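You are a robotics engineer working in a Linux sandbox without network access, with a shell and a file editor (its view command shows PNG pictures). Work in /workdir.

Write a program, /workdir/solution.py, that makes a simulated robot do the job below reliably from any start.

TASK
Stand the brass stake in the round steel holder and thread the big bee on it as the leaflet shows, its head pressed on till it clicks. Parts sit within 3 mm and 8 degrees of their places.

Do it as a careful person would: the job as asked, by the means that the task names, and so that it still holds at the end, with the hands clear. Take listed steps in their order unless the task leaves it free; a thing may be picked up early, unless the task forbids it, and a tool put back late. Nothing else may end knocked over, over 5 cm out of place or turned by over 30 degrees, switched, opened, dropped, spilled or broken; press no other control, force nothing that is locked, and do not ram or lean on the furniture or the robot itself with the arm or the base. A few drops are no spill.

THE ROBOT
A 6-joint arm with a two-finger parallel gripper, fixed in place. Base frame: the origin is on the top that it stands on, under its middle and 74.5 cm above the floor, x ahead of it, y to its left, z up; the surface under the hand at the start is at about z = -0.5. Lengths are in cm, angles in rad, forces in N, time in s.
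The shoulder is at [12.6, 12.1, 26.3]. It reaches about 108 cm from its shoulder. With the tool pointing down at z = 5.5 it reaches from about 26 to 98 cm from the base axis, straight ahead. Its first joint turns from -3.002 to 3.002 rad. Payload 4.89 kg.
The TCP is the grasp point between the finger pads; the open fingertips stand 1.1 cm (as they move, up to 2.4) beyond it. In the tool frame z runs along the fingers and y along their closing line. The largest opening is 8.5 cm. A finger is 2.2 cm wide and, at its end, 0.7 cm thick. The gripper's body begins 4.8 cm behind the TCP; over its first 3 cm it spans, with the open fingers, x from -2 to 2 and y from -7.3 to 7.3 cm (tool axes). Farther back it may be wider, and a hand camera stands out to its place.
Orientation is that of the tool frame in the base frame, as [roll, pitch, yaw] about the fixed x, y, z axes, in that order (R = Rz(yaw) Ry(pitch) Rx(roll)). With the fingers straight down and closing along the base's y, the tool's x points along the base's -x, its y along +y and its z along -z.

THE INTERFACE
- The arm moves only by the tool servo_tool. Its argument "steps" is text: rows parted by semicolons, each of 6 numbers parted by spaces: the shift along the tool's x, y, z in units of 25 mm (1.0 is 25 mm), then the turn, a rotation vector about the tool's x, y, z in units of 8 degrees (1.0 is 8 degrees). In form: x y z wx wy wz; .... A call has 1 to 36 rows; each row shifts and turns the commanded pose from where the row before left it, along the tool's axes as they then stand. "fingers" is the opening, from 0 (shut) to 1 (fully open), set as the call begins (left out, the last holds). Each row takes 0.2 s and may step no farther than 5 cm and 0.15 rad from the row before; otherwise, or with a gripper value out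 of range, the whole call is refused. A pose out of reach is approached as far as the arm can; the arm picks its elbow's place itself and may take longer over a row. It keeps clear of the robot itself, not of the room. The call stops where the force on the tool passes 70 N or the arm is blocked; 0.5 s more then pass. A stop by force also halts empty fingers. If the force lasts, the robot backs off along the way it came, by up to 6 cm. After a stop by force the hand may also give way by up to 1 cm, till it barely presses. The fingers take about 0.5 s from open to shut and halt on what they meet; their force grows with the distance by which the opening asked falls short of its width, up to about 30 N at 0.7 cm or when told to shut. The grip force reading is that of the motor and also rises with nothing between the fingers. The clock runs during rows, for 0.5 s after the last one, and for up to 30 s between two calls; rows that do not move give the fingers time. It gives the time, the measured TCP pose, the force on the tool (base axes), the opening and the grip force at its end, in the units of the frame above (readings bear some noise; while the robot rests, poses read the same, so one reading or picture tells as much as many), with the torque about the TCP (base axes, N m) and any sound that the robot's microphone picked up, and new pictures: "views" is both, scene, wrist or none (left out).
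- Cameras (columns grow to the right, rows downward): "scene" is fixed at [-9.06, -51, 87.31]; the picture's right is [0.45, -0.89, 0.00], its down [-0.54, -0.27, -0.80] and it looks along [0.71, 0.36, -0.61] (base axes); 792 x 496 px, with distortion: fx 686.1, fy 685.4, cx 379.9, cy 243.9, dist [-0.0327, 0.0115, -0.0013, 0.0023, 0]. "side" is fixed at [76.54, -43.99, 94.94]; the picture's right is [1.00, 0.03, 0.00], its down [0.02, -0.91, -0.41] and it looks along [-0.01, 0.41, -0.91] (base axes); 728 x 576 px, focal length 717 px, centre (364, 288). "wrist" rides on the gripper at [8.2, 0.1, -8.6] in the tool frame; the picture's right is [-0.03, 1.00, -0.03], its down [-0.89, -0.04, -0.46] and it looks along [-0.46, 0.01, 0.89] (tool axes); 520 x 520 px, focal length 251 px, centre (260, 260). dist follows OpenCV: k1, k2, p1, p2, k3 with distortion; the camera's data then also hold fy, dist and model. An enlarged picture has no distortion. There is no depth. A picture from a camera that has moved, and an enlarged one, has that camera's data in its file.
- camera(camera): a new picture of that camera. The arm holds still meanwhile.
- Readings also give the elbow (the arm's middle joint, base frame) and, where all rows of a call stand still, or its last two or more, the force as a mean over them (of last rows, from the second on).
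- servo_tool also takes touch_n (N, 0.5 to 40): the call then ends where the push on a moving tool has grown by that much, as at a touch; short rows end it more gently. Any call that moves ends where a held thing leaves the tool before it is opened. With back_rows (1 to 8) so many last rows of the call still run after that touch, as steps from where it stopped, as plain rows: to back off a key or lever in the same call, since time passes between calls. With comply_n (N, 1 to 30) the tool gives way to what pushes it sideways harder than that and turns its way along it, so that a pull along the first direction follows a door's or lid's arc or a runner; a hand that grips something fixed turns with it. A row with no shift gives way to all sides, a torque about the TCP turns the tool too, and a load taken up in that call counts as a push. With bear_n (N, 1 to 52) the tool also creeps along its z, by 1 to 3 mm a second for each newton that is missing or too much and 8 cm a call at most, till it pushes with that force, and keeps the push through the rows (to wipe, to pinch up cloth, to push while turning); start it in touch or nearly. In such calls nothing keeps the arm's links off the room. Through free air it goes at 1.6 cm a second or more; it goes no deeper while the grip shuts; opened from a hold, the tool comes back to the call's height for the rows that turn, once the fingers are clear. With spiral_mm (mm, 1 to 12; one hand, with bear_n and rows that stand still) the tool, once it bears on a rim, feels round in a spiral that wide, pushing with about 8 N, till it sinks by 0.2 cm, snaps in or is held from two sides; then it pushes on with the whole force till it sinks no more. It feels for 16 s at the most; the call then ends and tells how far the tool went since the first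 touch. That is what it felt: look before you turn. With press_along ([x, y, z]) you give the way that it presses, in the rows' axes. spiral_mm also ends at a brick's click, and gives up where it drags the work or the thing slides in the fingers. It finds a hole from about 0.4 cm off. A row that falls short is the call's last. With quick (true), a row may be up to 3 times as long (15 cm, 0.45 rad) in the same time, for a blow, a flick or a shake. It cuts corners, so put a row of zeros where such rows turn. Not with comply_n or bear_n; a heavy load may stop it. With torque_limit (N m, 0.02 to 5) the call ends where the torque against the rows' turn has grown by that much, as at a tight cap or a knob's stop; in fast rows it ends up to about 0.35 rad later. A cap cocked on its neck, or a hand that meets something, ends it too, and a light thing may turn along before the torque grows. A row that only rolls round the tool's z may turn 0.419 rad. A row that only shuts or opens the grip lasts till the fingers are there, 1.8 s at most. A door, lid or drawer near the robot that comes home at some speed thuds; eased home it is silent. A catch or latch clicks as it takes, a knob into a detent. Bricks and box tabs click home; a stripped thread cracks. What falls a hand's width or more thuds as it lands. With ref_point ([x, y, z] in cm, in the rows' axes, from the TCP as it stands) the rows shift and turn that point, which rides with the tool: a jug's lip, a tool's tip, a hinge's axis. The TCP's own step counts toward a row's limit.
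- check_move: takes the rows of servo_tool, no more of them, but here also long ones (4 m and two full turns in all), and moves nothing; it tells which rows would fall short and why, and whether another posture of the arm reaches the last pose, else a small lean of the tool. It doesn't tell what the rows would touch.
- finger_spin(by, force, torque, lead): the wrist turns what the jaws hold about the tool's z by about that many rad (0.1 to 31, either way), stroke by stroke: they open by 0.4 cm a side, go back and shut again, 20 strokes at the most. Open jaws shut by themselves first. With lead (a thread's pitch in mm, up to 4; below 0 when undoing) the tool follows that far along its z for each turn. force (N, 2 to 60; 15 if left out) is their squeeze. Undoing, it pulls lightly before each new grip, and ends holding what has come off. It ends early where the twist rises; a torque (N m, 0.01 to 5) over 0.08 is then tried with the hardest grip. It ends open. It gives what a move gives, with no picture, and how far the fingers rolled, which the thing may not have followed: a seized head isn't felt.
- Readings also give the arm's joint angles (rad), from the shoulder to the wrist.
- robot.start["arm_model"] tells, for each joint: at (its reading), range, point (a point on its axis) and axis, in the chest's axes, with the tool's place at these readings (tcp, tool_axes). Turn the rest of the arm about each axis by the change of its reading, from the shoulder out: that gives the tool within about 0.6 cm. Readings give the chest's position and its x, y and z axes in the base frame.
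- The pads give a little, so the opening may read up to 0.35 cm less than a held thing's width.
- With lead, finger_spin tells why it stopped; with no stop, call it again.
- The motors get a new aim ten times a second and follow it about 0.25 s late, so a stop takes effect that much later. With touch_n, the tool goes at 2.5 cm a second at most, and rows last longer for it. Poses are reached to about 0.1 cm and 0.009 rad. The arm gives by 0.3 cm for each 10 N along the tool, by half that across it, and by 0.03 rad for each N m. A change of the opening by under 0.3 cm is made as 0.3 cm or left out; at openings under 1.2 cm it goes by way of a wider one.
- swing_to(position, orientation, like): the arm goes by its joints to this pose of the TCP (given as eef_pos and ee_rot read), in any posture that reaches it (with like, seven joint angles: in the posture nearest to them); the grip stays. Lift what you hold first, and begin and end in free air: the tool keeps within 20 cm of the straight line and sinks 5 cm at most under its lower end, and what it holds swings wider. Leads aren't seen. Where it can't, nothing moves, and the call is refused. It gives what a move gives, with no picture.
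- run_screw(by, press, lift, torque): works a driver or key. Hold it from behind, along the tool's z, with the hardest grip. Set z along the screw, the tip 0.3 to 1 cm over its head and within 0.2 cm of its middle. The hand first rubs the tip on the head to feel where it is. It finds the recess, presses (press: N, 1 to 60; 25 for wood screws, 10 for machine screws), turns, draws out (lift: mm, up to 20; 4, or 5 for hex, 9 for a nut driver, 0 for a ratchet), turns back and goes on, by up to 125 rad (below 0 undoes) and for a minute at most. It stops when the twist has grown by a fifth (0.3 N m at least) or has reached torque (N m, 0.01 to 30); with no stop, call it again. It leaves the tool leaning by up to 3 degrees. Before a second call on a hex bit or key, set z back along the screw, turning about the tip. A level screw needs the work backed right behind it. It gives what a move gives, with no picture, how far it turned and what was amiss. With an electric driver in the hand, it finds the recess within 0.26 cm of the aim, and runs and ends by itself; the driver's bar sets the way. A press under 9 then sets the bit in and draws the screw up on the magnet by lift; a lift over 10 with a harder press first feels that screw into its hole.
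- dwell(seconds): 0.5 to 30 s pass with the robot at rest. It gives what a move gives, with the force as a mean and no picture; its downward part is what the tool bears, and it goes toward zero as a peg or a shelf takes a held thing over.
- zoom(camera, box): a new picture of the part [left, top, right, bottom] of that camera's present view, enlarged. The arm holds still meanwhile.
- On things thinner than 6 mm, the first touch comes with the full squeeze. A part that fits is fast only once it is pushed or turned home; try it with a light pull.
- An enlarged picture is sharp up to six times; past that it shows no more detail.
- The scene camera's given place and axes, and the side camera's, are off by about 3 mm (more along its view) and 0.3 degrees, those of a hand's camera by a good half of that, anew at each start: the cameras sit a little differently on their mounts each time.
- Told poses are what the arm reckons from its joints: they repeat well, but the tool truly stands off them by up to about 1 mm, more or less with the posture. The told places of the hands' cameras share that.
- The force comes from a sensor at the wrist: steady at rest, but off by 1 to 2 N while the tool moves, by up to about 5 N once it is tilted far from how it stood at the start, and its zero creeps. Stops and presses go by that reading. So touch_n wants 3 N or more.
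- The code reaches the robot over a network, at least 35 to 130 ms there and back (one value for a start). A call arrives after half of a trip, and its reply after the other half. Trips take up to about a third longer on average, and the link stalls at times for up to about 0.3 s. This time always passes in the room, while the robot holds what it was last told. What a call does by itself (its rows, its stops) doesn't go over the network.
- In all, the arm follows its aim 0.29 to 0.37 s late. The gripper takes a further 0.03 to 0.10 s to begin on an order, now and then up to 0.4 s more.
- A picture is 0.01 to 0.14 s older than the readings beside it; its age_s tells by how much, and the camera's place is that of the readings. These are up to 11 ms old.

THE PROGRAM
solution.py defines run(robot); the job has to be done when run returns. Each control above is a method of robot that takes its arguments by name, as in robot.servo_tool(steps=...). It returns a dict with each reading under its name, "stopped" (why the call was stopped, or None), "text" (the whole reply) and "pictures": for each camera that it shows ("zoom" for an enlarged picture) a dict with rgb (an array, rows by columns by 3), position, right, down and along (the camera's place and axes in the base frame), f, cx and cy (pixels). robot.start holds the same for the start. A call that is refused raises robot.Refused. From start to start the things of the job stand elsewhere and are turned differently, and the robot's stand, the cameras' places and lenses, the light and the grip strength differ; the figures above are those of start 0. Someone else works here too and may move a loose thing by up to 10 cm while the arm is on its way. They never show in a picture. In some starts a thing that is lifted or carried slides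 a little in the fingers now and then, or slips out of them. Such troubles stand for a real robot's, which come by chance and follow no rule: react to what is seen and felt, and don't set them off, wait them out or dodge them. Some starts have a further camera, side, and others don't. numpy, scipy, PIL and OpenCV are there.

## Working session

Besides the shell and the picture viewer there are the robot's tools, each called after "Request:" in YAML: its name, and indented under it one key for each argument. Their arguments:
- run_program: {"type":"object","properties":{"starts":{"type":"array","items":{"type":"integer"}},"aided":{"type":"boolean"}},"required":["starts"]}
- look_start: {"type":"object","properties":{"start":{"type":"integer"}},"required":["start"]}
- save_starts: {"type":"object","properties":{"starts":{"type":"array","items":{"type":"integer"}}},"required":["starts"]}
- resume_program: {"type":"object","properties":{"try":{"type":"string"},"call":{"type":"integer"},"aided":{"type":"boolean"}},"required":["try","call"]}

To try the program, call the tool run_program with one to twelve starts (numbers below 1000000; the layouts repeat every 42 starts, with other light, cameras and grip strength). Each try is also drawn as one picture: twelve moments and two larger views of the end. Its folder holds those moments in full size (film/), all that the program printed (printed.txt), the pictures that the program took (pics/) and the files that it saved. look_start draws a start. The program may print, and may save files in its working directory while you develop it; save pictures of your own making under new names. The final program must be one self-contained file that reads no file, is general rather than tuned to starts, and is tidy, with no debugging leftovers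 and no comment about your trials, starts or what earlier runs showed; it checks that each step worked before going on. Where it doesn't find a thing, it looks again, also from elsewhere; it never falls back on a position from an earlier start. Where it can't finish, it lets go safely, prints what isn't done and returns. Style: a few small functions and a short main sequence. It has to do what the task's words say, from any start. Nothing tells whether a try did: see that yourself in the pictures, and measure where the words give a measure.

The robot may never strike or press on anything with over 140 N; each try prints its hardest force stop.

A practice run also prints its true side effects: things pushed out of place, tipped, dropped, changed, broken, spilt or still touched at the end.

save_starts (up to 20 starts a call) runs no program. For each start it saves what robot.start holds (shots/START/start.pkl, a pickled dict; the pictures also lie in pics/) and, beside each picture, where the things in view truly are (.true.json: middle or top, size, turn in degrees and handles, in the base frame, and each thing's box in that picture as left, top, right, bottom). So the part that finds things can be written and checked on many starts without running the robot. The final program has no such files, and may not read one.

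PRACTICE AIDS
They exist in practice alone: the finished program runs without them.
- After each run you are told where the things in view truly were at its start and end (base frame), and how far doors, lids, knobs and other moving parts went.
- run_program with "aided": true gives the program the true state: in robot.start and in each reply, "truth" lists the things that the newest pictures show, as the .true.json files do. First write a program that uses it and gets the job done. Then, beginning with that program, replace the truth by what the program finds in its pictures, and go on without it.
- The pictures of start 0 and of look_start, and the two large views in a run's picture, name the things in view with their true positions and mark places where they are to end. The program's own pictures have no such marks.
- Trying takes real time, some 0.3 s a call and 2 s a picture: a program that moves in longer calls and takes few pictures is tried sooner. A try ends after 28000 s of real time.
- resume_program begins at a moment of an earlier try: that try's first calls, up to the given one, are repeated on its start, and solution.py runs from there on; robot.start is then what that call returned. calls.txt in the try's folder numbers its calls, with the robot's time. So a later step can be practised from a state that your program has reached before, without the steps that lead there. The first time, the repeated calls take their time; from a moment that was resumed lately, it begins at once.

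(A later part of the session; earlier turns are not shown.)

Request:
run_program:
  starts: [8412,8413,8414,8415,8416,8417,8418,8419,8420,8421,8422,8423]
  aided: false

```text
start 8412: the program ran to its end; ended at 360 s after 218 calls; force stops 0; side effects: none; picture: runs/059_start8412/film.png
truly, at the start (base frame, cm): round steel holder middle [71.4, -10.2, 1.2], turned 163.0 degrees; brass stake middle [79.4, -15.4, 8.1], turned -66.0 degrees; tapered tail bead middle [54.2, 7.5, 0.5], turned 35.0 degrees; flat bead middle [72.8, -24.0, 0.0], turned -71.0 degrees; flat bead middle [77.9, -0.5, 0.0], turned -123.0 degrees; flat bead middle [57.5, -2.1, 0.0], turned 26.0 degrees; pair of large wings middle [93.4, -14.1, 0.1], turned -112.0 degrees; barrel bead middle [87.9, -4.7, 0.3], turned 57.0 degrees; bee head middle [67.9, 5.1, 1.1], turned -25.0 degrees; guide plate middle [35.5, -12.6, 0.2], turned -12.0 degrees; round punch middle [17.4, -10.6, 2.5], turned -13.0 degrees; thumb nut middle [51.9, -13.0, 0.2], turned 72.0 degrees; cutter die middle [36.3, -1.9, 2.0], turned -13.0 degrees
truly, at the end (base frame, cm): round steel holder middle [71.4, -10.2, 1.2], turned 163.0 degrees; brass stake middle [71.6, -10.2, 8.0], turned -66.0 degrees; tapered tail bead middle [71.7, -10.2, 8.0], turned 8.0 degrees; flat bead middle [71.7, -10.3, 9.6], turned -61.0 degrees; flat bead middle [71.8, -10.3, 10.7], turned -133.0 degrees; flat bead middle [71.8, -10.3, 11.8], turned 27.0 degrees; pair of large wings middle [71.6, -11.1, 12.9], turned 160.0 degrees; barrel bead middle [71.9, -10.3, 14.2], turned 47.0 degrees; bee head middle [72.0, -10.3, 16.7], turned 160.0 degrees; wooden stake rest middle [79.4, -15.2, 1.0], turned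 -10.0 degrees; thumb nut middle [51.9, -13.0, 0.2], turned 72.0 degrees; thumb nut middle [50.6, 3.3, 0.2], turned 111.0 degrees; bee leaflet middle [83.7, 16.3, 12.7], turned -13.0 degrees; guide plate middle [35.5, -12.6, 0.2], turned -12.0 degrees

start 8413: the program ran to its end; ended at 412 s after 258 calls; force stops 0; side effects: none; picture: runs/059_start8413/film.png
truly, at the start (base frame, cm): round steel holder middle [88.3, -18.9, 1.0], turned -99.0 degrees; brass stake middle [92.6, -4.7, 7.9], turned -39.0 degrees; tapered tail bead middle [74.9, -11.6, 0.3], turned 163.0 degrees; flat bead middle [80.9, -9.4, -0.2], turned -121.0 degrees; flat bead middle [88.0, 7.0, -0.2], turned -147.0 degrees; flat bead middle [83.4, -4.9, -0.2], turned 85.0 degrees; pair of large wings middle [62.8, 3.5, -0.1], turned -114.0 degrees; barrel bead middle [73.0, -4.7, 0.1], turned -81.0 degrees; bee head middle [61.7, -12.7, 0.5], turned -143.0 degrees; thumb nut middle [56.9, 0.9, 0.0], turned 67.0 degrees; can strip middle [44.9, 9.6, 0.5], turned -7.0 degrees; strip rest middle [44.9, 9.6, -0.1], turned -7.0 degrees; cutter leaflet middle [36.8, 26.7, 12.5], turned -6.0 degrees; thumb nut middle [60.5, -6.4, 0.0], turned 97.0 degrees; cutter die middle [40.9, -0.8, 1.8], turned -6.0 degrees; bee leaflet middle [83.9, 21.6, 12.5], turned -4.0 degrees
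truly, at the end (base frame, cm): round steel holder middle [88.3, -18.9, 1.0], turned -99.0 degrees; brass stake middle [88.2, -19.1, 7.9], turned -48.0 degrees; tapered tail bead middle [88.3, -19.1, 7.9], turned 166.0 degrees; flat bead middle [88.2, -19.1, 9.4], turned -166.0 degrees; flat bead middle [88.3, -19.2, 10.5], turned -167.0 degrees; flat bead middle [88.3, -19.2, 11.6], turned 76.0 degrees; pair of large wings middle [88.0, -20.0, 12.7], turned 161.0 degrees; barrel bead middle [88.2, -19.3, 14.0], turned -78.0 degrees; bee head middle [88.3, -19.4, 16.5], turned 160.0 degrees; wooden stake rest middle [92.4, -5.0, 0.8], turned -6.0 degrees; bee leaflet middle [83.9, 21.6, 12.5], turned -4.0 degrees; thumb nut middle [60.5, -6.4, 0.0], turned 97.0 degrees

start 8414: the program ran to its end; ended at 470 s after 256 calls; force stops 0; side effects: none; picture: runs/059_start8414/film.png
truly, at the start (base frame, cm): round steel holder middle [86.3, -10.8, 0.7], turned 156.0 degrees; brass stake middle [94.5, -11.6, 7.6], turned -15.0 degrees; tapered tail bead middle [77.8, -8.0, 0.0], turned -145.0 degrees; flat bead middle [67.8, -23.0, -0.4], turned 26.0 degrees; flat bead middle [79.0, 1.5, -0.4], turned -161.0 degrees; flat bead middle [69.1, -11.7, -0.4], turned -88.0 degrees; pair of large wings middle [94.3, -26.9, -0.4], turned 173.0 degrees; barrel bead middle [97.2, -1.9, -0.2], turned -152.0 degrees; bee head middle [109.6, -7.6, 0.2], turned 173.0 degrees; cutter leaflet middle [46.9, 23.3, 12.3], turned -10.0 degrees; round punch middle [34.8, 8.7, 2.0], turned -10.0 degrees; round punch middle [34.0, 4.2, 2.0], turned -10.0 degrees; can strip middle [52.1, 5.0, 0.2], turned -19.0 degrees; strip rest middle [52.1, 5.0, -0.4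], turned -19.0 degrees; round punch middle [33.3, -0.4, 2.0], turned -10.0 degrees; cutter die middle [48.7, -5.8, 1.5], turned -1.0 degrees
truly, at the end (base frame, cm): round steel holder middle [86.3, -10.8, 0.7], turned 156.0 degrees; brass stake middle [86.3, -11.1, 7.6], turned -14.0 degrees; tapered tail bead middle [86.3, -11.1, 7.6], turned -142.0 degrees; flat bead middle [86.3, -11.2, 9.1], turned 38.0 degrees; flat bead middle [86.3, -11.2, 10.2], turned -170.0 degrees; flat bead middle [86.3, -11.3, 11.3], turned -88.0 degrees; pair of large wings middle [86.6, -10.5, 12.5], turned -20.0 degrees; barrel bead middle [86.3, -11.3, 13.8], turned -62.0 degrees; bee head middle [86.3, -11.4, 16.2], turned -22.0 degrees; wooden stake rest middle [94.4, -11.9, 0.5], turned 0.0 degrees; bee leaflet middle [96.3, 14.9, 12.3], turned -8.0 degrees; thumb nut middle [64.7, -7.5, -0.3], turned 124.0 degrees; thumb nut middle [63.6, -14.9, -0.3], turned 30.0 degrees

start 8415: the program ran to its end; ended at 505 s after 302 calls; force stops 0; side effects: none; picture: runs/059_start8415/film.png
truly, at the start (base frame, cm): round steel holder middle [83.4, 17.2, 1.5], turned 10.0 degrees; brass stake middle [93.4, 17.9, 8.4], turned -45.0 degrees; tapered tail bead middle [71.0, 8.4, 0.8], turned -161.0 degrees; flat bead middle [98.7, 14.5, 0.3], turned -106.0 degrees; flat bead middle [72.0, 13.2, 0.3], turned 149.0 degrees; flat bead middle [87.7, 1.7, 0.3], turned -30.0 degrees; pair of large wings middle [65.4, 24.8, 0.4], turned -170.0 degrees; barrel bead middle [98.7, 4.9, 0.6], turned -31.0 degrees; bee head middle [89.5, 9.1, 1.0], turned 33.0 degrees; thumb nut middle [62.9, 1.0, 0.5], turned 80.0 degrees; thumb nut middle [66.8, 18.8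, 0.5], turned 44.0 degrees; cutter die middle [47.7, 10.7, 2.3], turned 6.0 degrees; guide plate middle [46.5, 1.6, 0.5], turned 4.0 degrees; can strip middle [47.6, 20.4, 1.0], turned -3.0 degrees; strip rest middle [47.6, 20.4, 0.4], turned -3.0 degrees; wooden stake rest middle [93.3, 18.0, 1.3], turned 5.0 degrees
truly, at the end (base frame, cm): round steel holder middle [83.4, 17.2, 1.5], turned 10.0 degrees; brass stake middle [83.5, 17.0, 8.4], turned -46.0 degrees; tapered tail bead middle [83.5, 17.0, 8.4], turned -102.0 degrees; flat bead middle [83.5, 17.0, 9.9], turned 123.0 degrees; flat bead middle [83.5, 17.0, 11.0], turned 148.0 degrees; flat bead middle [83.5, 16.9, 12.1], turned -21.0 degrees; pair of large wings middle [83.6, 16.1, 13.3], turned -180.0 degrees; barrel bead middle [83.6, 16.9, 14.5], turned 99.0 degrees; bee head middle [83.6, 16.8, 17.0], turned -180.0 degrees; wooden stake rest middle [93.3, 18.0, 1.3], turned 5.0 degrees; bee leaflet middle [84.7, 38.3, 13.0], turned 1.0 degrees; thumb nut middle [66.8, 18.8, 0.5], turned 44.0 degrees; thumb nut middle [62.9, 1.0, 0.5], turned 80.0 degrees
Setback: the tail bead is no longer where it was seen.

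start 8416: the program ran to its end; ended at 424 s after 238 calls; force stops 0; side effects: none; picture: runs/059_start8416/film.png
truly, at the start (base frame, cm): round steel holder middle [7.7, 70.6, 1.3], turned 48.0 degrees; brass stake middle [10.2, 80.6, 8.2], turned 135.0 degrees; tapered tail bead middle [13.2, 58.4, 0.6], turned 167.0 degrees; flat bead middle [1.7, 83.2, 0.1], turned 125.0 degrees; flat bead middle [4.9, 61.1, 0.1], turned -38.0 degrees; flat bead middle [23.7, 66.5, 0.1], turned -8.0 degrees; pair of large wings middle [17.6, 88.8, 0.2], turned -13.0 degrees; barrel bead middle [4.2, 92.1, 0.4], turned -161.0 degrees; bee head middle [-1.9, 72.3, 0.7], turned 160.0 degrees; cutter leaflet middle [-23.7, 37.8, 12.8], turned 77.0 degrees; round punch middle [-9.9, 24.8, 2.6], turned 77.0 degrees; can strip middle [-4.4, 42.8, 0.8], turned 87.0 degrees; round punch middle [-5.5, 23.7, 2.6], turned 77.0 degrees; strip rest middle [-4.4, 42.8, 0.2], turned 87.0 degrees; round punch middle [-1.0, 22.7, 2.6], turned 77.0 degrees; cutter die middle [4.7, 39.1, 2.1], turned 76.0 degrees
truly, at the end (base frame, cm): round steel holder middle [7.7, 70.6, 1.3], turned 48.0 degrees; brass stake middle [7.9, 70.8, 8.1], turned 139.0 degrees; tapered tail bead middle [7.9, 70.8, 8.1], turned -174.0 degrees; flat bead middle [7.9, 70.8, 9.7], turned 124.0 degrees; flat bead middle [8.0, 70.9, 10.8], turned -35.0 degrees; flat bead middle [8.0, 70.9, 11.9], turned 15.0 degrees; pair of large wings middle [7.2, 71.1, 13.1], turned 81.0 degrees; barrel bead middle [8.1, 71.0, 14.3], turned -51.0 degrees; bee head middle [8.1, 71.0, 16.8], turned 82.0 degrees; bee leaflet middle [-13.1, 84.8, 12.8], turned 76.0 degrees; wooden stake rest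 middle [10.0, 80.4, 1.1], turned 71.0 degrees; thumb nut middle [2.7, 54.6, 0.3], turned -169.0 degrees; thumb nut middle [16.9, 51.6, 0.3], turned -162.0 degrees; can strip middle [-4.4, 42.8, 0.8], turned 87.0 degrees; strip rest middle [-4.4, 42.8, 0.2], turned 87.0 degrees

start 8417: the program ran to its end; ended at 574 s after 362 calls; force stops 0; side effects: none; picture: runs/059_start8417/film.png
truly, at the start (base frame, cm): round steel holder middle [73.8, 7.5, 0.9], turned -12.0 degrees; brass stake middle [85.8, 1.4, 7.8], turned 64.0 degrees; tapered tail bead middle [62.1, 5.9, 0.2], turned -24.0 degrees; flat bead middle [67.9, 0.6, -0.3], turned 16.0 degrees; flat bead middle [86.9, 14.0, -0.3], turned -70.0 degrees; flat bead middle [63.9, 18.6, -0.3], turned -95.0 degrees; pair of large wings middle [60.0, -5.3, -0.2], turned 20.0 degrees; barrel bead middle [74.0, -6.0, 0.0], turned -55.0 degrees; bee head middle [60.0, 15.0, 0.4], turned 144.0 degrees; thumb nut middle [56.5, 3.9, -0.1], turned 142.0 degrees; thumb nut middle [51.6, 12.1, -0.1], turned 65.0 degrees; cutter die middle [37.3, 6.5, 1.7], turned -3.0 degrees; guide plate middle [39.3, -6.5, -0.1], turned 20.0 degrees; can strip middle [36.9, 16.7, 0.4], turned -2.0 degrees; strip rest middle [36.9, 16.7, -0.2], turned -2.0 degrees; round punch middle [20.0, 2.5, 2.2], turned -2.0 degrees
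truly, at the end (base frame, cm): round steel holder middle [73.8, 7.5, 0.9], turned -12.0 degrees; brass stake middle [73.7, 7.6, 7.8], turned 76.0 degrees; tapered tail bead middle [73.8, 7.6, 7.8], turned -19.0 degrees; flat bead middle [73.7, 7.6, 9.3], turned 36.0 degrees; flat bead middle [73.7, 7.6, 10.4], turned -60.0 degrees; flat bead middle [73.6, 7.6, 11.5], turned -144.0 degrees; pair of large wings middle [73.6, 8.4, 12.7], turned 2.0 degrees; barrel bead middle [73.6, 7.6, 13.9], turned -32.0 degrees; bee head middle [73.6, 7.7, 16.4], turned 2.0 degrees; thumb nut middle [56.5, 3.9, -0.1], turned 142.0 degrees; bee leaflet middle [76.7, 31.5, 12.4], turned -3.0 degrees; wooden stake rest middle [85.7, 1.5, 0.7], turned 14.0 degrees; thumb nut middle [51.6, 12.1, -0.1], turned 65.0 degrees; cutter die middle [37.3, 6.5, 1.7], turned -3.0 degrees; guide plate middle [39.3, -6.5, -0.1], turned 20.0 degrees
Setback: the black flat bead slipped out of the fingers.

start 8418: the program ran to its end; ended at 517 s after 310 calls; force stops 0; side effects: none; picture: runs/059_start8418/film.png
truly, at the start (base frame, cm): round steel holder middle [65.7, -14.8, 1.3], turned 68.0 degrees; brass stake middle [87.3, -3.0, 8.2], turned -33.0 degrees; tapered tail bead middle [91.4, -10.5, 0.6], turned -138.0 degrees; flat bead middle [86.5, -26.2, 0.2], turned -8.0 degrees; flat bead middle [98.6, -1.1, 0.2], turned 176.0 degrees; flat bead middle [71.1, 0.6, 0.2], turned -9.0 degrees; pair of large wings middle [81.7, -11.0, 0.3], turned -167.0 degrees; barrel bead middle [65.3, 4.5, 0.4], turned -32.0 degrees; bee head middle [60.3, 7.4, 0.8], turned -80.0 degrees; cutter leaflet middle [42.1, 26.8, 12.9], turned -13.0 degrees; round punch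 middle [29.2, 12.9, 2.6], turned -13.0 degrees; can strip middle [44.6, 9.4, 0.9], turned -1.0 degrees; strip rest middle [44.6, 9.4, 0.2], turned -1.0 degrees; round punch middle [28.1, 8.5, 2.6], turned -13.0 degrees; round punch middle [27.1, 4.0, 2.6], turned -13.0 degrees; round punch middle [26.1, -0.5, 2.6], turned -13.0 degrees
truly, at the end (base frame, cm): round steel holder middle [65.7, -14.8, 1.3], turned 68.0 degrees; brass stake middle [65.7, -15.1, 8.2], turned -53.0 degrees; tapered tail bead middle [65.7, -15.0, 8.2], turned -153.0 degrees; flat bead middle [65.8, -15.2, 11.9], turned -9.0 degrees; flat bead middle [65.8, -15.1, 10.8], turned -88.0 degrees; flat bead middle [65.8, -15.1, 9.8], turned -31.0 degrees; pair of large wings middle [65.3, -15.9, 13.1], turned 149.0 degrees; barrel bead middle [65.8, -15.3, 14.4], turned -114.0 degrees; bee head middle [65.7, -15.4, 16.9], turned 150.0 degrees; thumb nut middle [61.3, -8.6, 0.3], turned 51.0 degrees; thumb nut middle [62.4, -3.4, 0.3], turned 72.0 degrees; wooden stake rest middle [87.3, -3.1, 1.1], turned -24.0 degrees; bee leaflet middle [90.1, 15.8, 12.9], turned -13.0 degrees; guide plate middle [42.3, -11.6, 0.3], turned -14.0 degrees; cutter die middle [42.8, -2.9, 2.1], turned -9.0 degrees; can strip middle [44.6, 9.4, 0.9], turned -1.0 degrees
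Setback: the barrel bead slipped out of the fingers.

start 8419: the program ran to its end; ended at 445 s after 268 calls; force stops 0; side effects: none; picture: runs/059_start8419/film.png
truly, at the start (base frame, cm): round steel holder middle [68.5, 4.5, 1.3], turned -6.0 degrees; brass stake middle [78.7, 10.4, 8.2], turned -25.0 degrees; tapered tail bead middle [86.9, -3.1, 0.6], turned -120.0 degrees; flat bead middle [70.5, -5.8, 0.2], turned 70.0 degrees; flat bead middle [93.5, 12.3, 0.2], turned 147.0 degrees; flat bead middle [57.2, 13.6, 0.2], turned 64.0 degrees; pair of large wings middle [59.3, -0.3, 0.3], turned 100.0 degrees; barrel bead middle [80.3, -3.7, 0.4], turned 15.0 degrees; bee head middle [97.5, -2.5, 0.8], turned 131.0 degrees; guide plate middle [38.8, -10.8, 0.3], turned 2.0 degrees; thumb nut middle [54.5, -10.3, 0.3], turned 134.0 degrees; round punch middle [21.8, -12.0, 2.6], turned -1.0 degrees
truly, at the end (base frame, cm): round steel holder middle [68.5, 4.5, 1.3], turned -6.0 degrees; brass stake middle [68.2, 4.5, 8.2], turned -35.0 degrees; tapered tail bead middle [68.2, 4.5, 8.2], turned -117.0 degrees; flat bead middle [68.1, 4.5, 11.9], turned 80.0 degrees; flat bead middle [68.1, 4.5, 10.8], turned 136.0 degrees; flat bead middle [68.1, 4.5, 9.7], turned 46.0 degrees; pair of large wings middle [67.9, 3.7, 13.1], turned 170.0 degrees; barrel bead middle [68.0, 4.6, 14.4], turned 3.0 degrees; bee head middle [67.9, 4.5, 16.9], turned 170.0 degrees; thumb nut middle [53.5, 4.0, 0.3], turned 109.0 degrees; wooden stake rest middle [78.7, 10.2, 1.1], turned -25.0 degrees; bee leaflet middle [76.9, 28.9, 12.9], turned -2.0 degrees; thumb nut middle [54.5, -10.3, 0.3], turned 134.0 degrees; can strip middle [39.9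, 12.5, 0.9], turned 7.0 degrees; strip rest middle [39.9, 12.5, 0.2], turned 7.0 degrees; cutter die middle [39.8, -0.5, 2.1], turned -9.0 degrees
Setback: the head is no longer where it was seen.

start 8420: the program ran to its end; ended at 453 s after 248 calls; force stops 0; side effects: none; picture: runs/059_start8420/film.png
truly, at the start (base frame, cm): round steel holder middle [85.4, -14.0, 1.2], turned -55.0 degrees; brass stake middle [79.2, -0.2, 8.1], turned -75.0 degrees; tapered tail bead middle [69.9, 0.0, 0.5], turned -145.0 degrees; flat bead middle [98.1, -18.3, 0.1], turned 35.0 degrees; flat bead middle [87.8, 2.8, 0.1], turned -116.0 degrees; flat bead middle [62.5, 5.1, 0.1], turned -160.0 degrees; pair of large wings middle [72.2, -15.7, 0.2], turned -167.0 degrees; barrel bead middle [95.3, -4.2, 0.3], turned 13.0 degrees; bee head middle [84.8, -3.8, 0.7], turned 77.0 degrees; cutter leaflet middle [39.4, 26.8, 12.8], turned -11.0 degrees; round punch middle [27.8, 13.7, 2.5], turned -14.0 degrees; can strip middle [43.1, 8.9, 0.8], turned -11.0 degrees; round punch middle [26.7, 9.2, 2.5], turned -14.0 degrees; strip rest middle [43.1, 8.9, 0.1], turned -11.0 degrees; round punch middle [25.6, 4.7, 2.5], turned -14.0 degrees; cutter die middle [42.9, -0.8, 2.0], turned 0.0 degrees
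truly, at the end (base frame, cm): round steel holder middle [85.4, -14.0, 1.2], turned -55.0 degrees; brass stake middle [85.4, -14.2, 8.1], turned -85.0 degrees; tapered tail bead middle [85.4, -14.3, 8.1], turned -155.0 degrees; flat bead middle [85.5, -14.4, 11.8], turned -165.0 degrees; flat bead middle [85.4, -14.4, 10.7], turned -126.0 degrees; flat bead middle [85.4, -14.3, 9.7], turned -165.0 degrees; pair of large wings middle [85.2, -15.2, 13.0], turned 160.0 degrees; barrel bead middle [85.4, -14.5, 14.3], turned 3.0 degrees; bee head middle [85.4, -14.6, 16.8], turned 159.0 degrees; wooden stake rest middle [79.2, -0.1, 1.0], turned -22.0 degrees; bee leaflet middle [84.5, 18.2, 12.8], turned -11.0 degrees; thumb nut middle [59.4, -1.7, 0.2], turned 95.0 degrees

start 8421: the program ran to its end; ended at 445 s after 234 calls; force stops 0; side effects: none; picture: runs/059_start8421/film.png
truly, at the start (base frame, cm): round steel holder middle [28.6, -91.8, 1.0], turned 162.0 degrees; brass stake middle [21.7, -69.0, 7.9], turned -41.0 degrees; tapered tail bead middle [29.6, -61.7, 0.3], turned 156.0 degrees; flat bead middle [20.0, -60.7, -0.1], turned 36.0 degrees; flat bead middle [33.9, -66.4, -0.1], turned 30.0 degrees; flat bead middle [16.4, -51.6, -0.1], turned -100.0 degrees; pair of large wings middle [10.8, -58.6, 0.0], turned 83.0 degrees; barrel bead middle [25.5, -48.4, 0.1], turned -97.0 degrees; bee head middle [33.3, -75.3, 0.5], turned -161.0 degrees; bee leaflet middle [48.6, -64.1, 12.6], turned -79.0 degrees; thumb nut middle [18.8, -46.0, 0.0], turned -26.0 degrees; wooden stake rest middle [21.8, -69.2, 0.8], turned -56.0 degrees; thumb nut middle [10.1, -48.7, 0.0], turned 15.0 degrees; can strip middle [21.8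, -29.1, 0.6], turned -75.0 degrees; strip rest middle [21.8, -29.1, -0.1], turned -75.0 degrees; cutter die middle [13.1, -29.5, 1.8], turned -79.0 degrees
truly, at the end (base frame, cm): round steel holder middle [28.6, -91.8, 1.0], turned 162.0 degrees; brass stake middle [28.5, -92.0, 7.9], turned -31.0 degrees; tapered tail bead middle [28.5, -92.0, 7.9], turned 27.0 degrees; flat bead middle [28.4, -92.2, 11.6], turned -83.0 degrees; flat bead middle [28.4, -92.1, 10.5], turned -110.0 degrees; flat bead middle [28.5, -92.1, 9.4], turned 50.0 degrees; pair of large wings middle [29.1, -92.5, 12.8], turned -113.0 degrees; barrel bead middle [28.4, -92.2, 14.1], turned 44.0 degrees; bee head middle [28.3, -92.3, 16.6], turned -113.0 degrees; wooden stake rest middle [21.8, -69.2, 0.8], turned -56.0 degrees

start 8422: the program ran to its end; ended at 495 s after 283 calls; force stops 0; side effects: none; picture: runs/059_start8422/film.png
truly, at the start (base frame, cm): round steel holder middle [27.0, 70.2, 1.3], turned 169.0 degrees; brass stake middle [14.0, 84.2, 8.2], turned 51.0 degrees; tapered tail bead middle [27.8, 53.9, 0.6], turned 54.0 degrees; flat bead middle [4.8, 59.2, 0.2], turned -146.0 degrees; flat bead middle [21.3, 91.3, 0.2], turned 64.0 degrees; flat bead middle [2.0, 67.6, 0.2], turned -44.0 degrees; pair of large wings middle [7.2, 76.4, 0.3], turned 168.0 degrees; barrel bead middle [9.2, 65.8, 0.4], turned -45.0 degrees; bee head middle [13.1, 60.1, 0.8], turned 159.0 degrees; cutter die middle [6.3, 38.7, 2.1], turned 75.0 degrees; guide plate middle [17.9, 37.2, 0.3], turned 62.0 degrees; thumb nut middle [18.3, 55.6, 0.3], turned -145.0 degrees; thumb nut middle [4.2, 53.5, 0.3], turned 146.0 degrees; can strip middle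 [-3.2, 41.1, 0.9], turned 86.0 degrees; strip rest middle [-3.2, 41.1, 0.2], turned 86.0 degrees; round punch middle [5.6, 20.5, 2.6], turned 76.0 degrees
truly, at the end (base frame, cm): round steel holder middle [27.0, 70.2, 1.3], turned 169.0 degrees; brass stake middle [26.8, 70.4, 8.2], turned 31.0 degrees; tapered tail bead middle [26.8, 70.4, 8.2], turned 28.0 degrees; flat bead middle [26.8, 70.4, 9.7], turned -166.0 degrees; flat bead middle [26.7, 70.4, 10.8], turned -176.0 degrees; flat bead middle [26.7, 70.5, 11.9], turned -64.0 degrees; pair of large wings middle [25.9, 71.0, 13.1], turned 60.0 degrees; barrel bead middle [26.7, 70.6, 14.4], turned -65.0 degrees; bee head middle [26.6, 70.6, 16.9], turned 61.0 degrees; wooden stake rest middle [14.2, 84.0, 1.1], turned 80.0 degrees; thumb nut middle [18.3, 55.6, 0.3], turned -145.0 degrees
Setback: the tail bead is no longer where it was seen.

start 8423: the program ran to its end; ended at 560 s after 334 calls; force stops 0; side effects: none; picture: runs/059_start8423/film.png
truly, at the start (base frame, cm): round steel holder middle [83.6, -8.4, 1.1], turned 152.0 degrees; brass stake middle [98.9, -8.3, 8.0], turned -67.0 degrees; tapered tail bead middle [99.3, -25.4, 0.4], turned 2.0 degrees; flat bead middle [81.5, -16.4, 0.0], turned -52.0 degrees; flat bead middle [92.2, -10.4, 0.0], turned -71.0 degrees; flat bead middle [77.1, -4.5, 0.0], turned -112.0 degrees; pair of large wings middle [74.3, -23.3, 0.1], turned -73.0 degrees; barrel bead middle [77.8, 6.4, 0.2], turned 18.0 degrees; bee head middle [87.8, -18.7, 0.6], turned -154.0 degrees; guide plate middle [47.2, -16.5, 0.1], turned 4.0 degrees; cutter die middle [53.1, -5.4, 1.9], turned -16.0 degrees; round punch middle [31.0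, -14.3, 2.4], turned -12.0 degrees; round punch middle [32.0, -9.8, 2.4], turned -12.0 degrees; round punch middle [33.0, -5.3, 2.4], turned -12.0 degrees; thumb nut middle [68.2, -11.6, 0.1], turned 37.0 degrees; round punch middle [33.9, -0.8, 2.4], turned -12.0 degrees
truly, at the end (base frame, cm): round steel holder middle [83.6, -8.4, 1.1], turned 152.0 degrees; brass stake middle [83.6, -8.7, 8.0], turned -67.0 degrees; tapered tail bead middle [83.7, -8.7, 8.0], turned 146.0 degrees; flat bead middle [83.7, -8.8, 9.5], turned -8.0 degrees; flat bead middle [83.7, -8.8, 10.6], turned -131.0 degrees; flat bead middle [83.7, -8.9, 11.7], turned -122.0 degrees; pair of large wings middle [83.9, -8.1, 12.9], turned -20.0 degrees; barrel bead middle [83.6, -9.0, 14.2], turned -63.0 degrees; bee head middle [83.6, -9.0, 16.7], turned -20.0 degrees; wooden stake rest middle [98.9, -8.1, 0.9], turned -5.0 degrees; thumb nut middle [68.2, -11.6, 0.1], turned 37.0 degrees; thumb nut middle [70.1, -5.4, 0.1], turned 92.0 degrees; bee leaflet middle [105.6, 7.5, 12.7], turned -8.0 degrees; can strip middle [57.7, 2.9, 0.7], turned -15.0 degrees; strip rest middle [57.7, 2.9, 0.0], turned -15.0 degrees
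Setback: the barrel bead is no longer where it was seen.
```

View /workdir/runs/059_start8417/film.png

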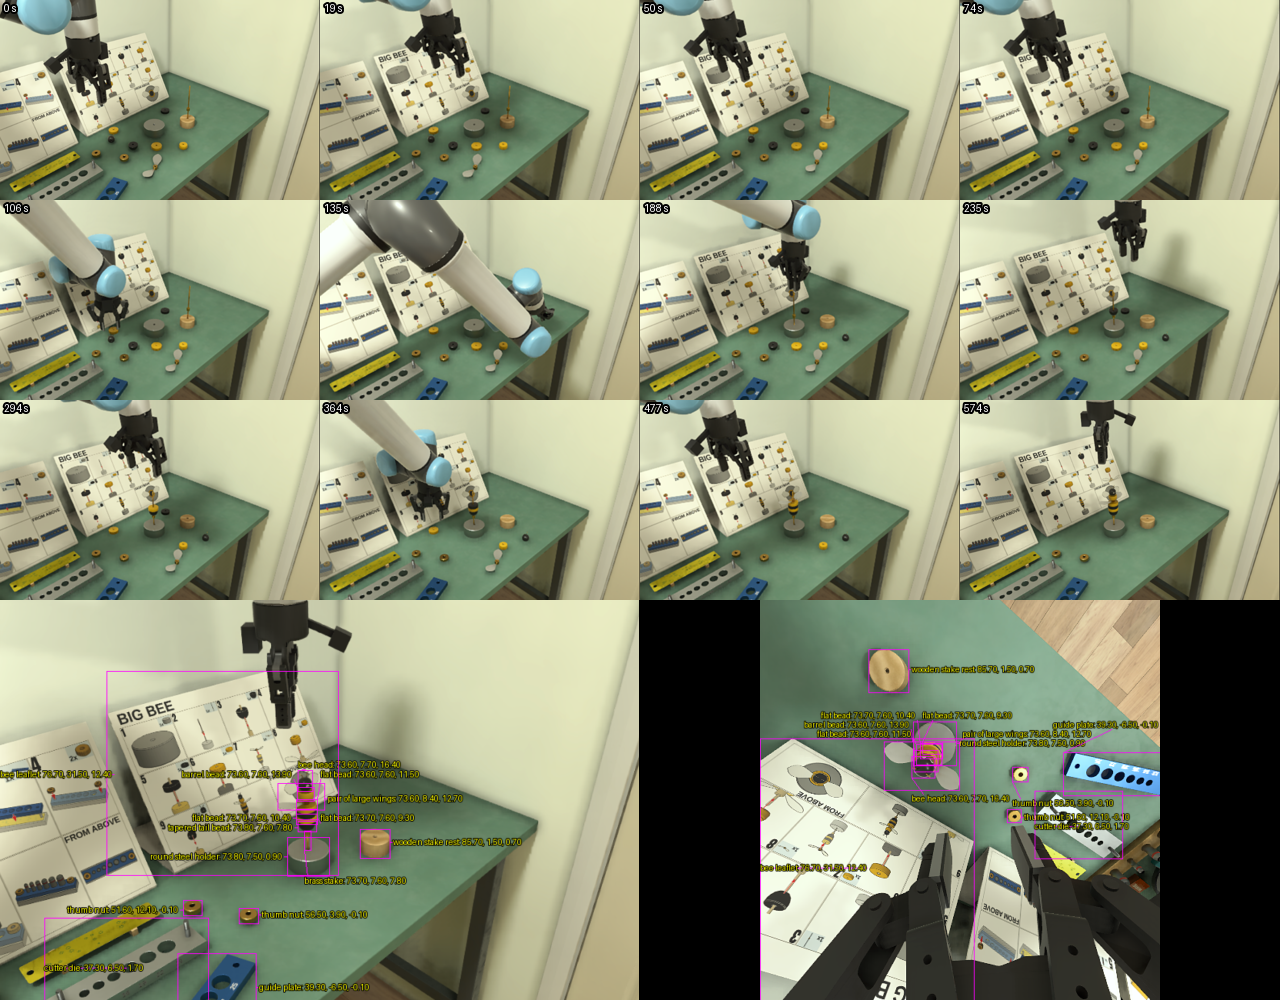

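Request:
run_program:
  starts: [8424,8425,8426,8427,8428,8429,8430,8431,8432]
  aided: false

```text
start 8424: the program ran to its end; ended at 419 s after 251 calls; force stops 0; side effects: none; picture: runs/060_start8424/film.png
truly, at the start (base frame, cm): round steel holder middle [72.5, 26.0, 1.5], turned -60.0 degrees; brass stake middle [80.5, 26.7, 8.4], turned 22.0 degrees; tapered tail bead middle [59.0, 6.0, 0.8], turned -143.0 degrees; flat bead middle [58.3, 27.5, 0.3], turned -75.0 degrees; flat bead middle [74.2, 9.3, 0.3], turned 90.0 degrees; flat bead middle [61.1, 13.2, 0.3], turned -71.0 degrees; pair of large wings middle [67.9, 7.8, 0.4], turned -70.0 degrees; barrel bead middle [63.3, 22.7, 0.6], turned 49.0 degrees; bee head middle [72.0, 15.7, 1.0], turned 110.0 degrees; cutter leaflet middle [23.7, 37.5, 13.0], turned 14.0 degrees; round punch middle [18.3, 19.4, 2.8], turned 14.0 degrees; can strip middle [35.6, 20.7, 1.0], turned 17.0 degrees; strip rest middle [35.6, 20.7, 0.4], turned 17.0 degrees; round punch middle [19.4, 14.9, 2.8], turned 14.0 degrees; round punch middle [20.5, 10.4, 2.8], turned 14.0 degrees; cutter die middle [37.0, 12.0, 2.3], turned 23.0 degrees
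truly, at the end (base frame, cm): round steel holder middle [72.5, 26.0, 1.5], turned -60.0 degrees; brass stake middle [72.5, 26.1, 8.4], turned 23.0 degrees; tapered tail bead middle [72.4, 26.1, 8.4], turned -121.0 degrees; flat bead middle [72.4, 26.1, 9.9], turned -72.0 degrees; flat bead middle [72.4, 26.1, 11.0], turned 102.0 degrees; flat bead middle [72.4, 26.1, 12.1], turned -63.0 degrees; pair of large wings middle [72.3, 27.0, 13.2], turned 9.0 degrees; barrel bead middle [72.4, 26.1, 14.5], turned 47.0 degrees; bee head middle [72.4, 26.2, 17.0], turned 9.0 degrees; wooden stake rest middle [80.5, 26.5, 1.3], turned 21.0 degrees; bee leaflet middle [72.7, 47.5, 13.0], turned 15.0 degrees; thumb nut middle [57.0, 18.7, 0.5], turned 67.0 degrees; thumb nut middle [51.7, 15.1, 0.5], turned 148.0 degrees

start 8425: the program ran to its end; ended at 903 s after 516 calls; force stops 0; side effects: none; picture: runs/060_start8425/film.png
truly, at the start (base frame, cm): round steel holder middle [3.7, -88.7, 1.3], turned 72.0 degrees; brass stake middle [19.4, -91.7, 8.2], turned -112.0 degrees; tapered tail bead middle [29.2, -64.6, 0.6], turned -171.0 degrees; flat bead middle [13.3, -89.7, 0.1], turned -6.0 degrees; flat bead middle [16.3, -75.4, 0.1], turned -180.0 degrees; flat bead middle [9.0, -97.4, 0.1], turned 52.0 degrees; pair of large wings middle [4.4, -80.5, 0.2], turned 19.0 degrees; barrel bead middle [12.2, -69.8, 0.4], turned -150.0 degrees; bee head middle [13.9, -81.0, 0.8], turned 167.0 degrees; guide plate middle [-4.4, -47.9, 0.3], turned -90.0 degrees; cutter die middle [9.5, -46.5, 2.1], turned -86.0 degrees; thumb nut middle [9.3, -61.5, 0.3], turned -41.0 degrees; round punch middle [-4.2, -31.0, 2.6], turned -86.0 degrees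; round punch middle [0.4, -30.6, 2.6], turned -86.0 degrees; round punch middle [5.0, -30.3, 2.6], turned -86.0 degrees; round punch middle [9.6, -29.9, 2.6], turned -86.0 degrees
truly, at the end (base frame, cm): round steel holder middle [3.7, -88.7, 1.3], turned 72.0 degrees; brass stake middle [3.4, -88.7, 8.1], turned -130.0 degrees; tapered tail bead middle [3.4, -88.7, 8.1], turned 171.0 degrees; flat bead middle [3.3, -88.7, 9.7], turned -24.0 degrees; flat bead middle [3.3, -88.7, 10.8], turned 173.0 degrees; flat bead middle [3.3, -88.7, 11.9], turned -46.0 degrees; pair of large wings middle [3.1, -87.9, 13.0], turned 12.0 degrees; barrel bead middle [3.2, -88.7, 14.3], turned -160.0 degrees; bee head middle [3.2, -88.6, 16.9], turned 11.0 degrees; thumb nut middle [9.3, -61.5, 0.3], turned -41.0 degrees; wooden stake rest middle [19.5, -91.5, 1.1], turned -78.0 degrees; thumb nut middle [19.9, -62.7, 0.3], turned 20.0 degrees; bee leaflet middle [37.7, -88.6, 12.8], turned -88.0 degrees; guide plate middle [-4.4, -47.9, 0.3], turned -90.0 degrees; cutter die middle [9.5, -46.5, 2.1], turned -86.0 degrees
Setback: the yellow flat bead slipped out of the fingers.
Setback: the fingers met something on their way to the tail bead.
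Setback: the fingers met something on their way to the tail bead.
Setback: the barrel bead slipped out of the fingers.

start 8426: the program ran to its end; ended at 730 s after 459 calls; force stops 0; side effects: none; picture: runs/060_start8426/film.png
truly, at the start (base frame, cm): round steel holder middle [78.6, -2.3, 1.6], turned -11.0 degrees; brass stake middle [91.1, -3.6, 8.5], turned 42.0 degrees; tapered tail bead middle [75.1, -12.5, 0.9], turned 61.0 degrees; flat bead middle [101.2, 4.4, 0.5], turned -9.0 degrees; flat bead middle [70.0, 4.0, 0.5], turned -98.0 degrees; flat bead middle [63.8, -10.7, 0.5], turned -78.0 degrees; pair of large wings middle [90.3, -16.8, 0.5], turned 83.0 degrees; barrel bead middle [77.0, 10.4, 0.7], turned -160.0 degrees; bee head middle [80.3, -15.7, 1.1], turned -21.0 degrees; guide plate middle [44.2, -12.3, 0.6], turned -13.0 degrees; round punch middle [25.9, -8.2, 2.9], turned -9.0 degrees; round punch middle [26.6, -3.6, 2.9], turned -9.0 degrees; thumb nut middle [62.1, -2.3, 0.6], turned 47.0 degrees; cutter die middle [45.2, 2.8, 2.4], turned -9.0 degrees
truly, at the end (base frame, cm): round steel holder middle [78.6, -2.3, 1.6], turned -11.0 degrees; brass stake middle [78.8, -2.2, 8.5], turned 45.0 degrees; tapered tail bead middle [78.8, -2.2, 8.5], turned 76.0 degrees; flat bead middle [78.8, -2.1, 10.0], turned 121.0 degrees; flat bead middle [78.9, -2.1, 11.1], turned -91.0 degrees; flat bead middle [78.9, -2.1, 12.2], turned -59.0 degrees; pair of large wings middle [78.9, -2.8, 13.4], turned 177.0 degrees; barrel bead middle [79.0, -2.0, 14.7], turned -145.0 degrees; bee head middle [78.9, -1.9, 17.2], turned 170.0 degrees; bee leaflet middle [86.2, 21.9, 13.2], turned -11.0 degrees; wooden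 stake rest middle [91.0, -3.6, 1.4], turned -18.0 degrees; thumb nut middle [64.1, 2.7, 0.6], turned 40.0 degrees; thumb nut middle [62.1, -2.3, 0.6], turned 47.0 degrees
Setback: the barrel bead is no longer where it was seen.
Setback: the head is not seen in its place.

start 8427: the program ran to its end; ended at 510 s after 276 calls; force stops 0; side effects: none; picture: runs/060_start8427/film.png
truly, at the start (base frame, cm): round steel holder middle [28.6, -91.6, 0.9], turned 31.0 degrees; brass stake middle [17.3, -70.4, 7.8], turned -82.0 degrees; tapered tail bead middle [24.7, -48.0, 0.2], turned -106.0 degrees; flat bead middle [15.8, -62.7, -0.3], turned -148.0 degrees; flat bead middle [31.3, -63.7, -0.3], turned 72.0 degrees; flat bead middle [4.6, -70.5, -0.3], turned 72.0 degrees; pair of large wings middle [17.2, -55.5, -0.2], turned 38.0 degrees; barrel bead middle [33.7, -46.1, 0.0], turned 105.0 degrees; bee head middle [31.2, -77.6, 0.4], turned -47.0 degrees
truly, at the end (base frame, cm): round steel holder middle [28.6, -91.6, 0.9], turned 31.0 degrees; brass stake middle [28.6, -91.8, 7.8], turned -72.0 degrees; tapered tail bead middle [28.6, -91.8, 7.8], turned -178.0 degrees; flat bead middle [28.6, -92.0, 11.5], turned 3.0 degrees; flat bead middle [28.6, -92.0, 10.4], turned -68.0 degrees; flat bead middle [28.6, -91.9, 9.3], turned -50.0 degrees; pair of large wings middle [29.1, -91.4, 12.7], turned -40.0 degrees; barrel bead middle [28.5, -92.1, 13.9], turned -45.0 degrees; bee head middle [28.5, -92.2, 16.4], turned -40.0 degrees; bee leaflet middle [47.7, -72.5, 12.4], turned -82.0 degrees; wooden stake rest middle [17.3, -70.5, 0.7], turned -80.0 degrees
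Setback: the fingers missed the tail bead.

start 8428: the program ran to its end; ended at 464 s after 278 calls; force stops 0; side effects: none; picture: runs/060_start8428/film.png
truly, at the start (base frame, cm): round steel holder middle [74.4, -10.0, 1.5], turned 129.0 degrees; brass stake middle [94.5, -0.1, 8.4], turned -11.0 degrees; tapered tail bead middle [59.1, -16.8, 0.8], turned 32.0 degrees; flat bead middle [100.7, -6.3, 0.3], turned -142.0 degrees; flat bead middle [87.5, -16.0, 0.3], turned 171.0 degrees; flat bead middle [83.0, 2.1, 0.3], turned 135.0 degrees; pair of large wings middle [68.3, 3.2, 0.4], turned 140.0 degrees; barrel bead middle [78.4, -2.1, 0.6], turned -63.0 degrees; bee head middle [86.9, -22.5, 1.0], turned -83.0 degrees; guide plate middle [42.3, -13.3, 0.5], turned -16.0 degrees
truly, at the end (base frame, cm): round steel holder middle [74.4, -10.0, 1.5], turned 129.0 degrees; brass stake middle [74.6, -10.2, 8.4], turned -18.0 degrees; tapered tail bead middle [74.6, -10.2, 8.3], turned 36.0 degrees; flat bead middle [74.7, -10.3, 12.1], turned -22.0 degrees; flat bead middle [74.7, -10.3, 11.0], turned 172.0 degrees; flat bead middle [74.6, -10.3, 9.9], turned 126.0 degrees; pair of large wings middle [74.4, -11.1, 13.2], turned 160.0 degrees; barrel bead middle [74.8, -10.4, 14.5], turned -83.0 degrees; bee head middle [74.8, -10.4, 17.0], turned 160.0 degrees; thumb nut middle [62.6, -10.5, 0.5], turned 64.0 degrees; thumb nut middle [63.8, -0.3, 0.5], turned 63.0 degrees; wooden stake rest middle [94.5, -0.2, 1.3], turned -11.0 degrees; bee leaflet middle [89.6, 17.8, 13.0], turned -9.0 degrees
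Setback: the head is no longer where it was seen.

start 8429: the program ran to its end; ended at 481 s after 299 calls; force stops 0; side effects: none; picture: runs/060_start8429/film.png
truly, at the start (base frame, cm): round steel holder middle [28.4, -66.7, 1.7], turned -54.0 degrees; brass stake middle [29.7, -78.6, 8.6], turned -96.0 degrees; tapered tail bead middle [18.0, -64.6, 1.0], turned -50.0 degrees; flat bead middle [7.5, -62.1, 0.5], turned 92.0 degrees; flat bead middle [18.7, -78.0, 0.5], turned -136.0 degrees; flat bead middle [22.9, -58.0, 0.5], turned 78.0 degrees; pair of large wings middle [23.7, -93.0, 0.6], turned 160.0 degrees; barrel bead middle [33.4, -87.9, 0.8], turned 57.0 degrees; bee head middle [30.1, -55.8, 1.2], turned 75.0 degrees; thumb nut middle [22.6, -49.7, 0.7], turned -14.0 degrees; thumb nut middle [10.4, -54.5, 0.7], turned 53.0 degrees; cutter die middle [15.0, -40.2, 2.5], turned -85.0 degrees; guide plate middle [4.8, -43.4, 0.7], turned -96.0 degrees; can strip middle [26.9, -38.0, 1.2], turned -80.0 degrees; strip rest middle [26.9, -38.0, 0.6], turned -80.0 degrees; wooden stake rest middle [29.5, -78.7, 1.5], turned -109.0 degrees
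truly, at the end (base frame, cm): round steel holder middle [28.4, -66.7, 1.7], turned -54.0 degrees; brass stake middle [28.6, -66.8, 8.6], turned -96.0 degrees; tapered tail bead middle [28.6, -66.8, 8.6], turned -44.0 degrees; flat bead middle [28.7, -66.9, 12.3], turned 111.0 degrees; flat bead middle [28.7, -66.8, 11.2], turned -127.0 degrees; flat bead middle [28.6, -66.8, 10.1], turned 88.0 degrees; pair of large wings middle [29.6, -66.8, 13.4], turned -81.0 degrees; barrel bead middle [28.8, -67.0, 14.7], turned 166.0 degrees; bee head middle [28.9, -67.0, 17.2], turned -80.0 degrees; wooden stake rest middle [29.6, -78.6, 1.5], turned -109.0 degrees; thumb nut middle [10.4, -54.5, 0.7], turned 53.0 degrees; thumb nut middle [22.6, -49.7, 0.7], turned -14.0 degrees; bee leaflet middle [52.9, -80.1, 13.2], turned -80.0 degrees; cutter die middle [15.0, -40.2, 2.5], turned -85.0 degrees; can strip middle [26.9, -38.0, 1.2], turned -80.0 degrees; strip rest middle [26.9, -38.0, 0.6], turned -80.0 degrees
Setback: the fingers met something on their way to the head.

start 8430: the program ran to its end; ended at 395 s after 236 calls; force stops 0; side effects: none; picture: runs/060_start8430/film.png
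truly, at the start (base frame, cm): round steel holder middle [72.6, 27.9, 1.2], turned -3.0 degrees; brass stake middle [89.4, 23.7, 8.1], turned -55.0 degrees; tapered tail bead middle [63.4, 17.3, 0.5], turned 14.0 degrees; flat bead middle [59.7, 28.5, 0.0], turned -110.0 degrees; flat bead middle [82.6, 12.9, 0.0], turned -166.0 degrees; flat bead middle [52.8, 27.5, 0.0], turned -102.0 degrees; pair of large wings middle [72.7, 19.9, 0.1], turned 27.0 degrees; barrel bead middle [76.6, 35.2, 0.3], turned -96.0 degrees; bee head middle [78.9, 9.2, 0.7], turned -56.0 degrees; cutter leaflet middle [28.8, 41.2, 12.7], turned 9.0 degrees; can strip middle [38.4, 25.7, 0.7], turned 9.0 degrees; strip rest middle [38.4, 25.7, 0.1], turned 9.0 degrees; cutter die middle [39.5, 16.4, 2.0], turned 19.0 degrees; thumb nut middle [54.4, 19.9, 0.2], turned 113.0 degrees; round punch middle [22.0, 23.6, 2.5], turned 9.0 degrees; round punch middle [22.7, 19.0, 2.5], turned 9.0 degrees
truly, at the end (base frame, cm): round steel holder middle [72.6, 27.9, 1.2], turned -3.0 degrees; brass stake middle [72.9, 27.9, 8.0], turned -57.0 degrees; tapered tail bead middle [72.9, 27.9, 8.0], turned 22.0 degrees; flat bead middle [73.0, 27.9, 11.8], turned -119.0 degrees; flat bead middle [73.0, 27.9, 10.7], turned -157.0 degrees; flat bead middle [73.0, 27.9, 9.6], turned -113.0 degrees; pair of large wings middle [73.0, 28.7, 12.9], turned 10.0 degrees; barrel bead middle [73.1, 27.9, 14.2], turned -106.0 degrees; bee head middle [73.2, 27.9, 16.7], turned 10.0 degrees; wooden stake rest middle [89.2, 23.6, 1.0], turned -40.0 degrees; bee leaflet middle [74.2, 48.5, 12.7], turned 9.0 degrees; thumb nut middle [54.4, 19.9, 0.2], turned 113.0 degrees; thumb nut middle [56.6, 6.5, 0.2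], turned 113.0 degrees

start 8431: the program ran to its end; ended at 944 s after 644 calls; force stops 0; side effects: none; picture: runs/060_start8431/film.png
truly, at the start (base frame, cm): round steel holder middle [19.2, -74.9, 1.5], turned -70.0 degrees; brass stake middle [6.9, -78.2, 8.4], turned -76.0 degrees; tapered tail bead middle [25.7, -80.9, 0.8], turned -70.0 degrees; flat bead middle [0.4, -61.0, 0.3], turned 88.0 degrees; flat bead middle [18.2, -62.8, 0.3], turned -80.0 degrees; flat bead middle [3.9, -70.0, 0.3], turned 24.0 degrees; pair of large wings middle [19.1, -94.4, 0.4], turned 110.0 degrees; barrel bead middle [23.4, -68.9, 0.6], turned 35.0 degrees; bee head middle [14.8, -81.9, 1.0], turned -17.0 degrees; wooden stake rest middle [6.8, -78.4, 1.3], turned -110.0 degrees; thumb nut middle [5.2, -57.3, 0.5], turned 5.0 degrees
truly, at the end (base frame, cm): round steel holder middle [19.2, -74.9, 1.5], turned -70.0 degrees; brass stake middle [19.0, -74.8, 8.4], turned -66.0 degrees; tapered tail bead middle [18.9, -74.8, 8.4], turned -72.0 degrees; flat bead middle [18.9, -74.7, 9.9], turned 87.0 degrees; flat bead middle [18.9, -74.7, 11.0], turned -79.0 degrees; flat bead middle [18.8, -74.7, 12.1], turned 34.0 degrees; pair of large wings middle [19.6, -74.7, 13.3], turned -90.0 degrees; barrel bead middle [18.7, -74.7, 14.6], turned 76.0 degrees; bee head middle [36.9, -57.8, 1.0], turned 24.0 degrees; bee leaflet middle [40.6, -82.6, 13.1], turned -88.0 degrees; wooden stake rest middle [6.8, -78.4, 1.3], turned -110.0 degrees; thumb nut middle [12.5, -57.7, 0.5], turned 20.0 degrees; thumb nut middle [5.2, -57.3, 0.5], turned 5.0 degrees
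Setback: the head slipped out of the fingers.
Setback: no grasp suits the head.
Setback: no grasp suits the head.
Setback: no grasp suits the head.
Setback: no grasp suits the head.
Setback: no grasp suits the head.
Setback: no grasp suits the head.
Setback: no grasp suits the head.
Setback: no grasp suits the head.
Not done: the head could not be put in its place. Not in place: head.

start 8432: the program ran to its end; ended at 385 s after 233 calls; force stops 0; side effects: none; picture: runs/060_start8432/film.png
truly, at the start (base frame, cm): round steel holder middle [68.2, 2.9, 1.0], turned -20.0 degrees; brass stake middle [77.3, 3.4, 7.9], turned -24.0 degrees; tapered tail bead middle [59.3, -5.3, 0.3], turned -128.0 degrees; flat bead middle [76.9, -5.3, -0.2], turned 57.0 degrees; flat bead middle [87.3, 4.0, -0.2], turned -102.0 degrees; flat bead middle [75.3, -10.3, -0.2], turned 149.0 degrees; pair of large wings middle [67.9, -16.7, -0.1], turned -166.0 degrees; barrel bead middle [57.7, 11.3, 0.1], turned -62.0 degrees; bee head middle [79.2, -20.2, 0.5], turned -10.0 degrees; cutter leaflet middle [31.7, 31.7, 12.5], turned -10.0 degrees; round punch middle [19.8, 18.1, 2.3], turned -11.0 degrees; can strip middle [35.9, 12.9, 0.5], turned -12.0 degrees; strip rest middle [35.9, 12.9, -0.1], turned -12.0 degrees; round punch middle [18.9, 13.6, 2.3], turned -11.0 degrees; round punch middle [18.1, 9.1, 2.3], turned -11.0 degrees; cutter die middle [34.1, 2.7, 1.8], turned -14.0 degrees
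truly, at the end (base frame, cm): round steel holder middle [68.2, 2.9, 1.0], turned -20.0 degrees; brass stake middle [68.4, 2.7, 7.9], turned -25.0 degrees; tapered tail bead middle [68.4, 2.7, 7.9], turned -114.0 degrees; flat bead middle [68.4, 2.6, 9.4], turned 112.0 degrees; flat bead middle [68.4, 2.5, 10.5], turned -102.0 degrees; flat bead middle [68.4, 2.5, 11.6], turned 158.0 degrees; pair of large wings middle [68.3, 1.7, 12.7], turned 170.0 degrees; barrel bead middle [68.5, 2.4, 14.0], turned -72.0 degrees; bee head middle [68.5, 2.4, 16.5], turned 170.0 degrees; bee leaflet middle [76.3, 23.4, 12.5], turned -11.0 degrees; wooden stake rest middle [77.3, 3.4, 0.8], turned -22.0 degrees; thumb nut middle [53.6, 1.8, 0.0], turned 39.0 degrees; thumb nut middle [47.2, -9.8, 0.0], turned 94.0 degrees; can strip middle [35.9, 12.9, 0.5], turned -12.0 degrees; strip rest middle [35.9, 12.9, -0.1], turned -12.0 degrees; cutter die middle [34.1, 2.7, 1.8], turned -14.0 degrees
```

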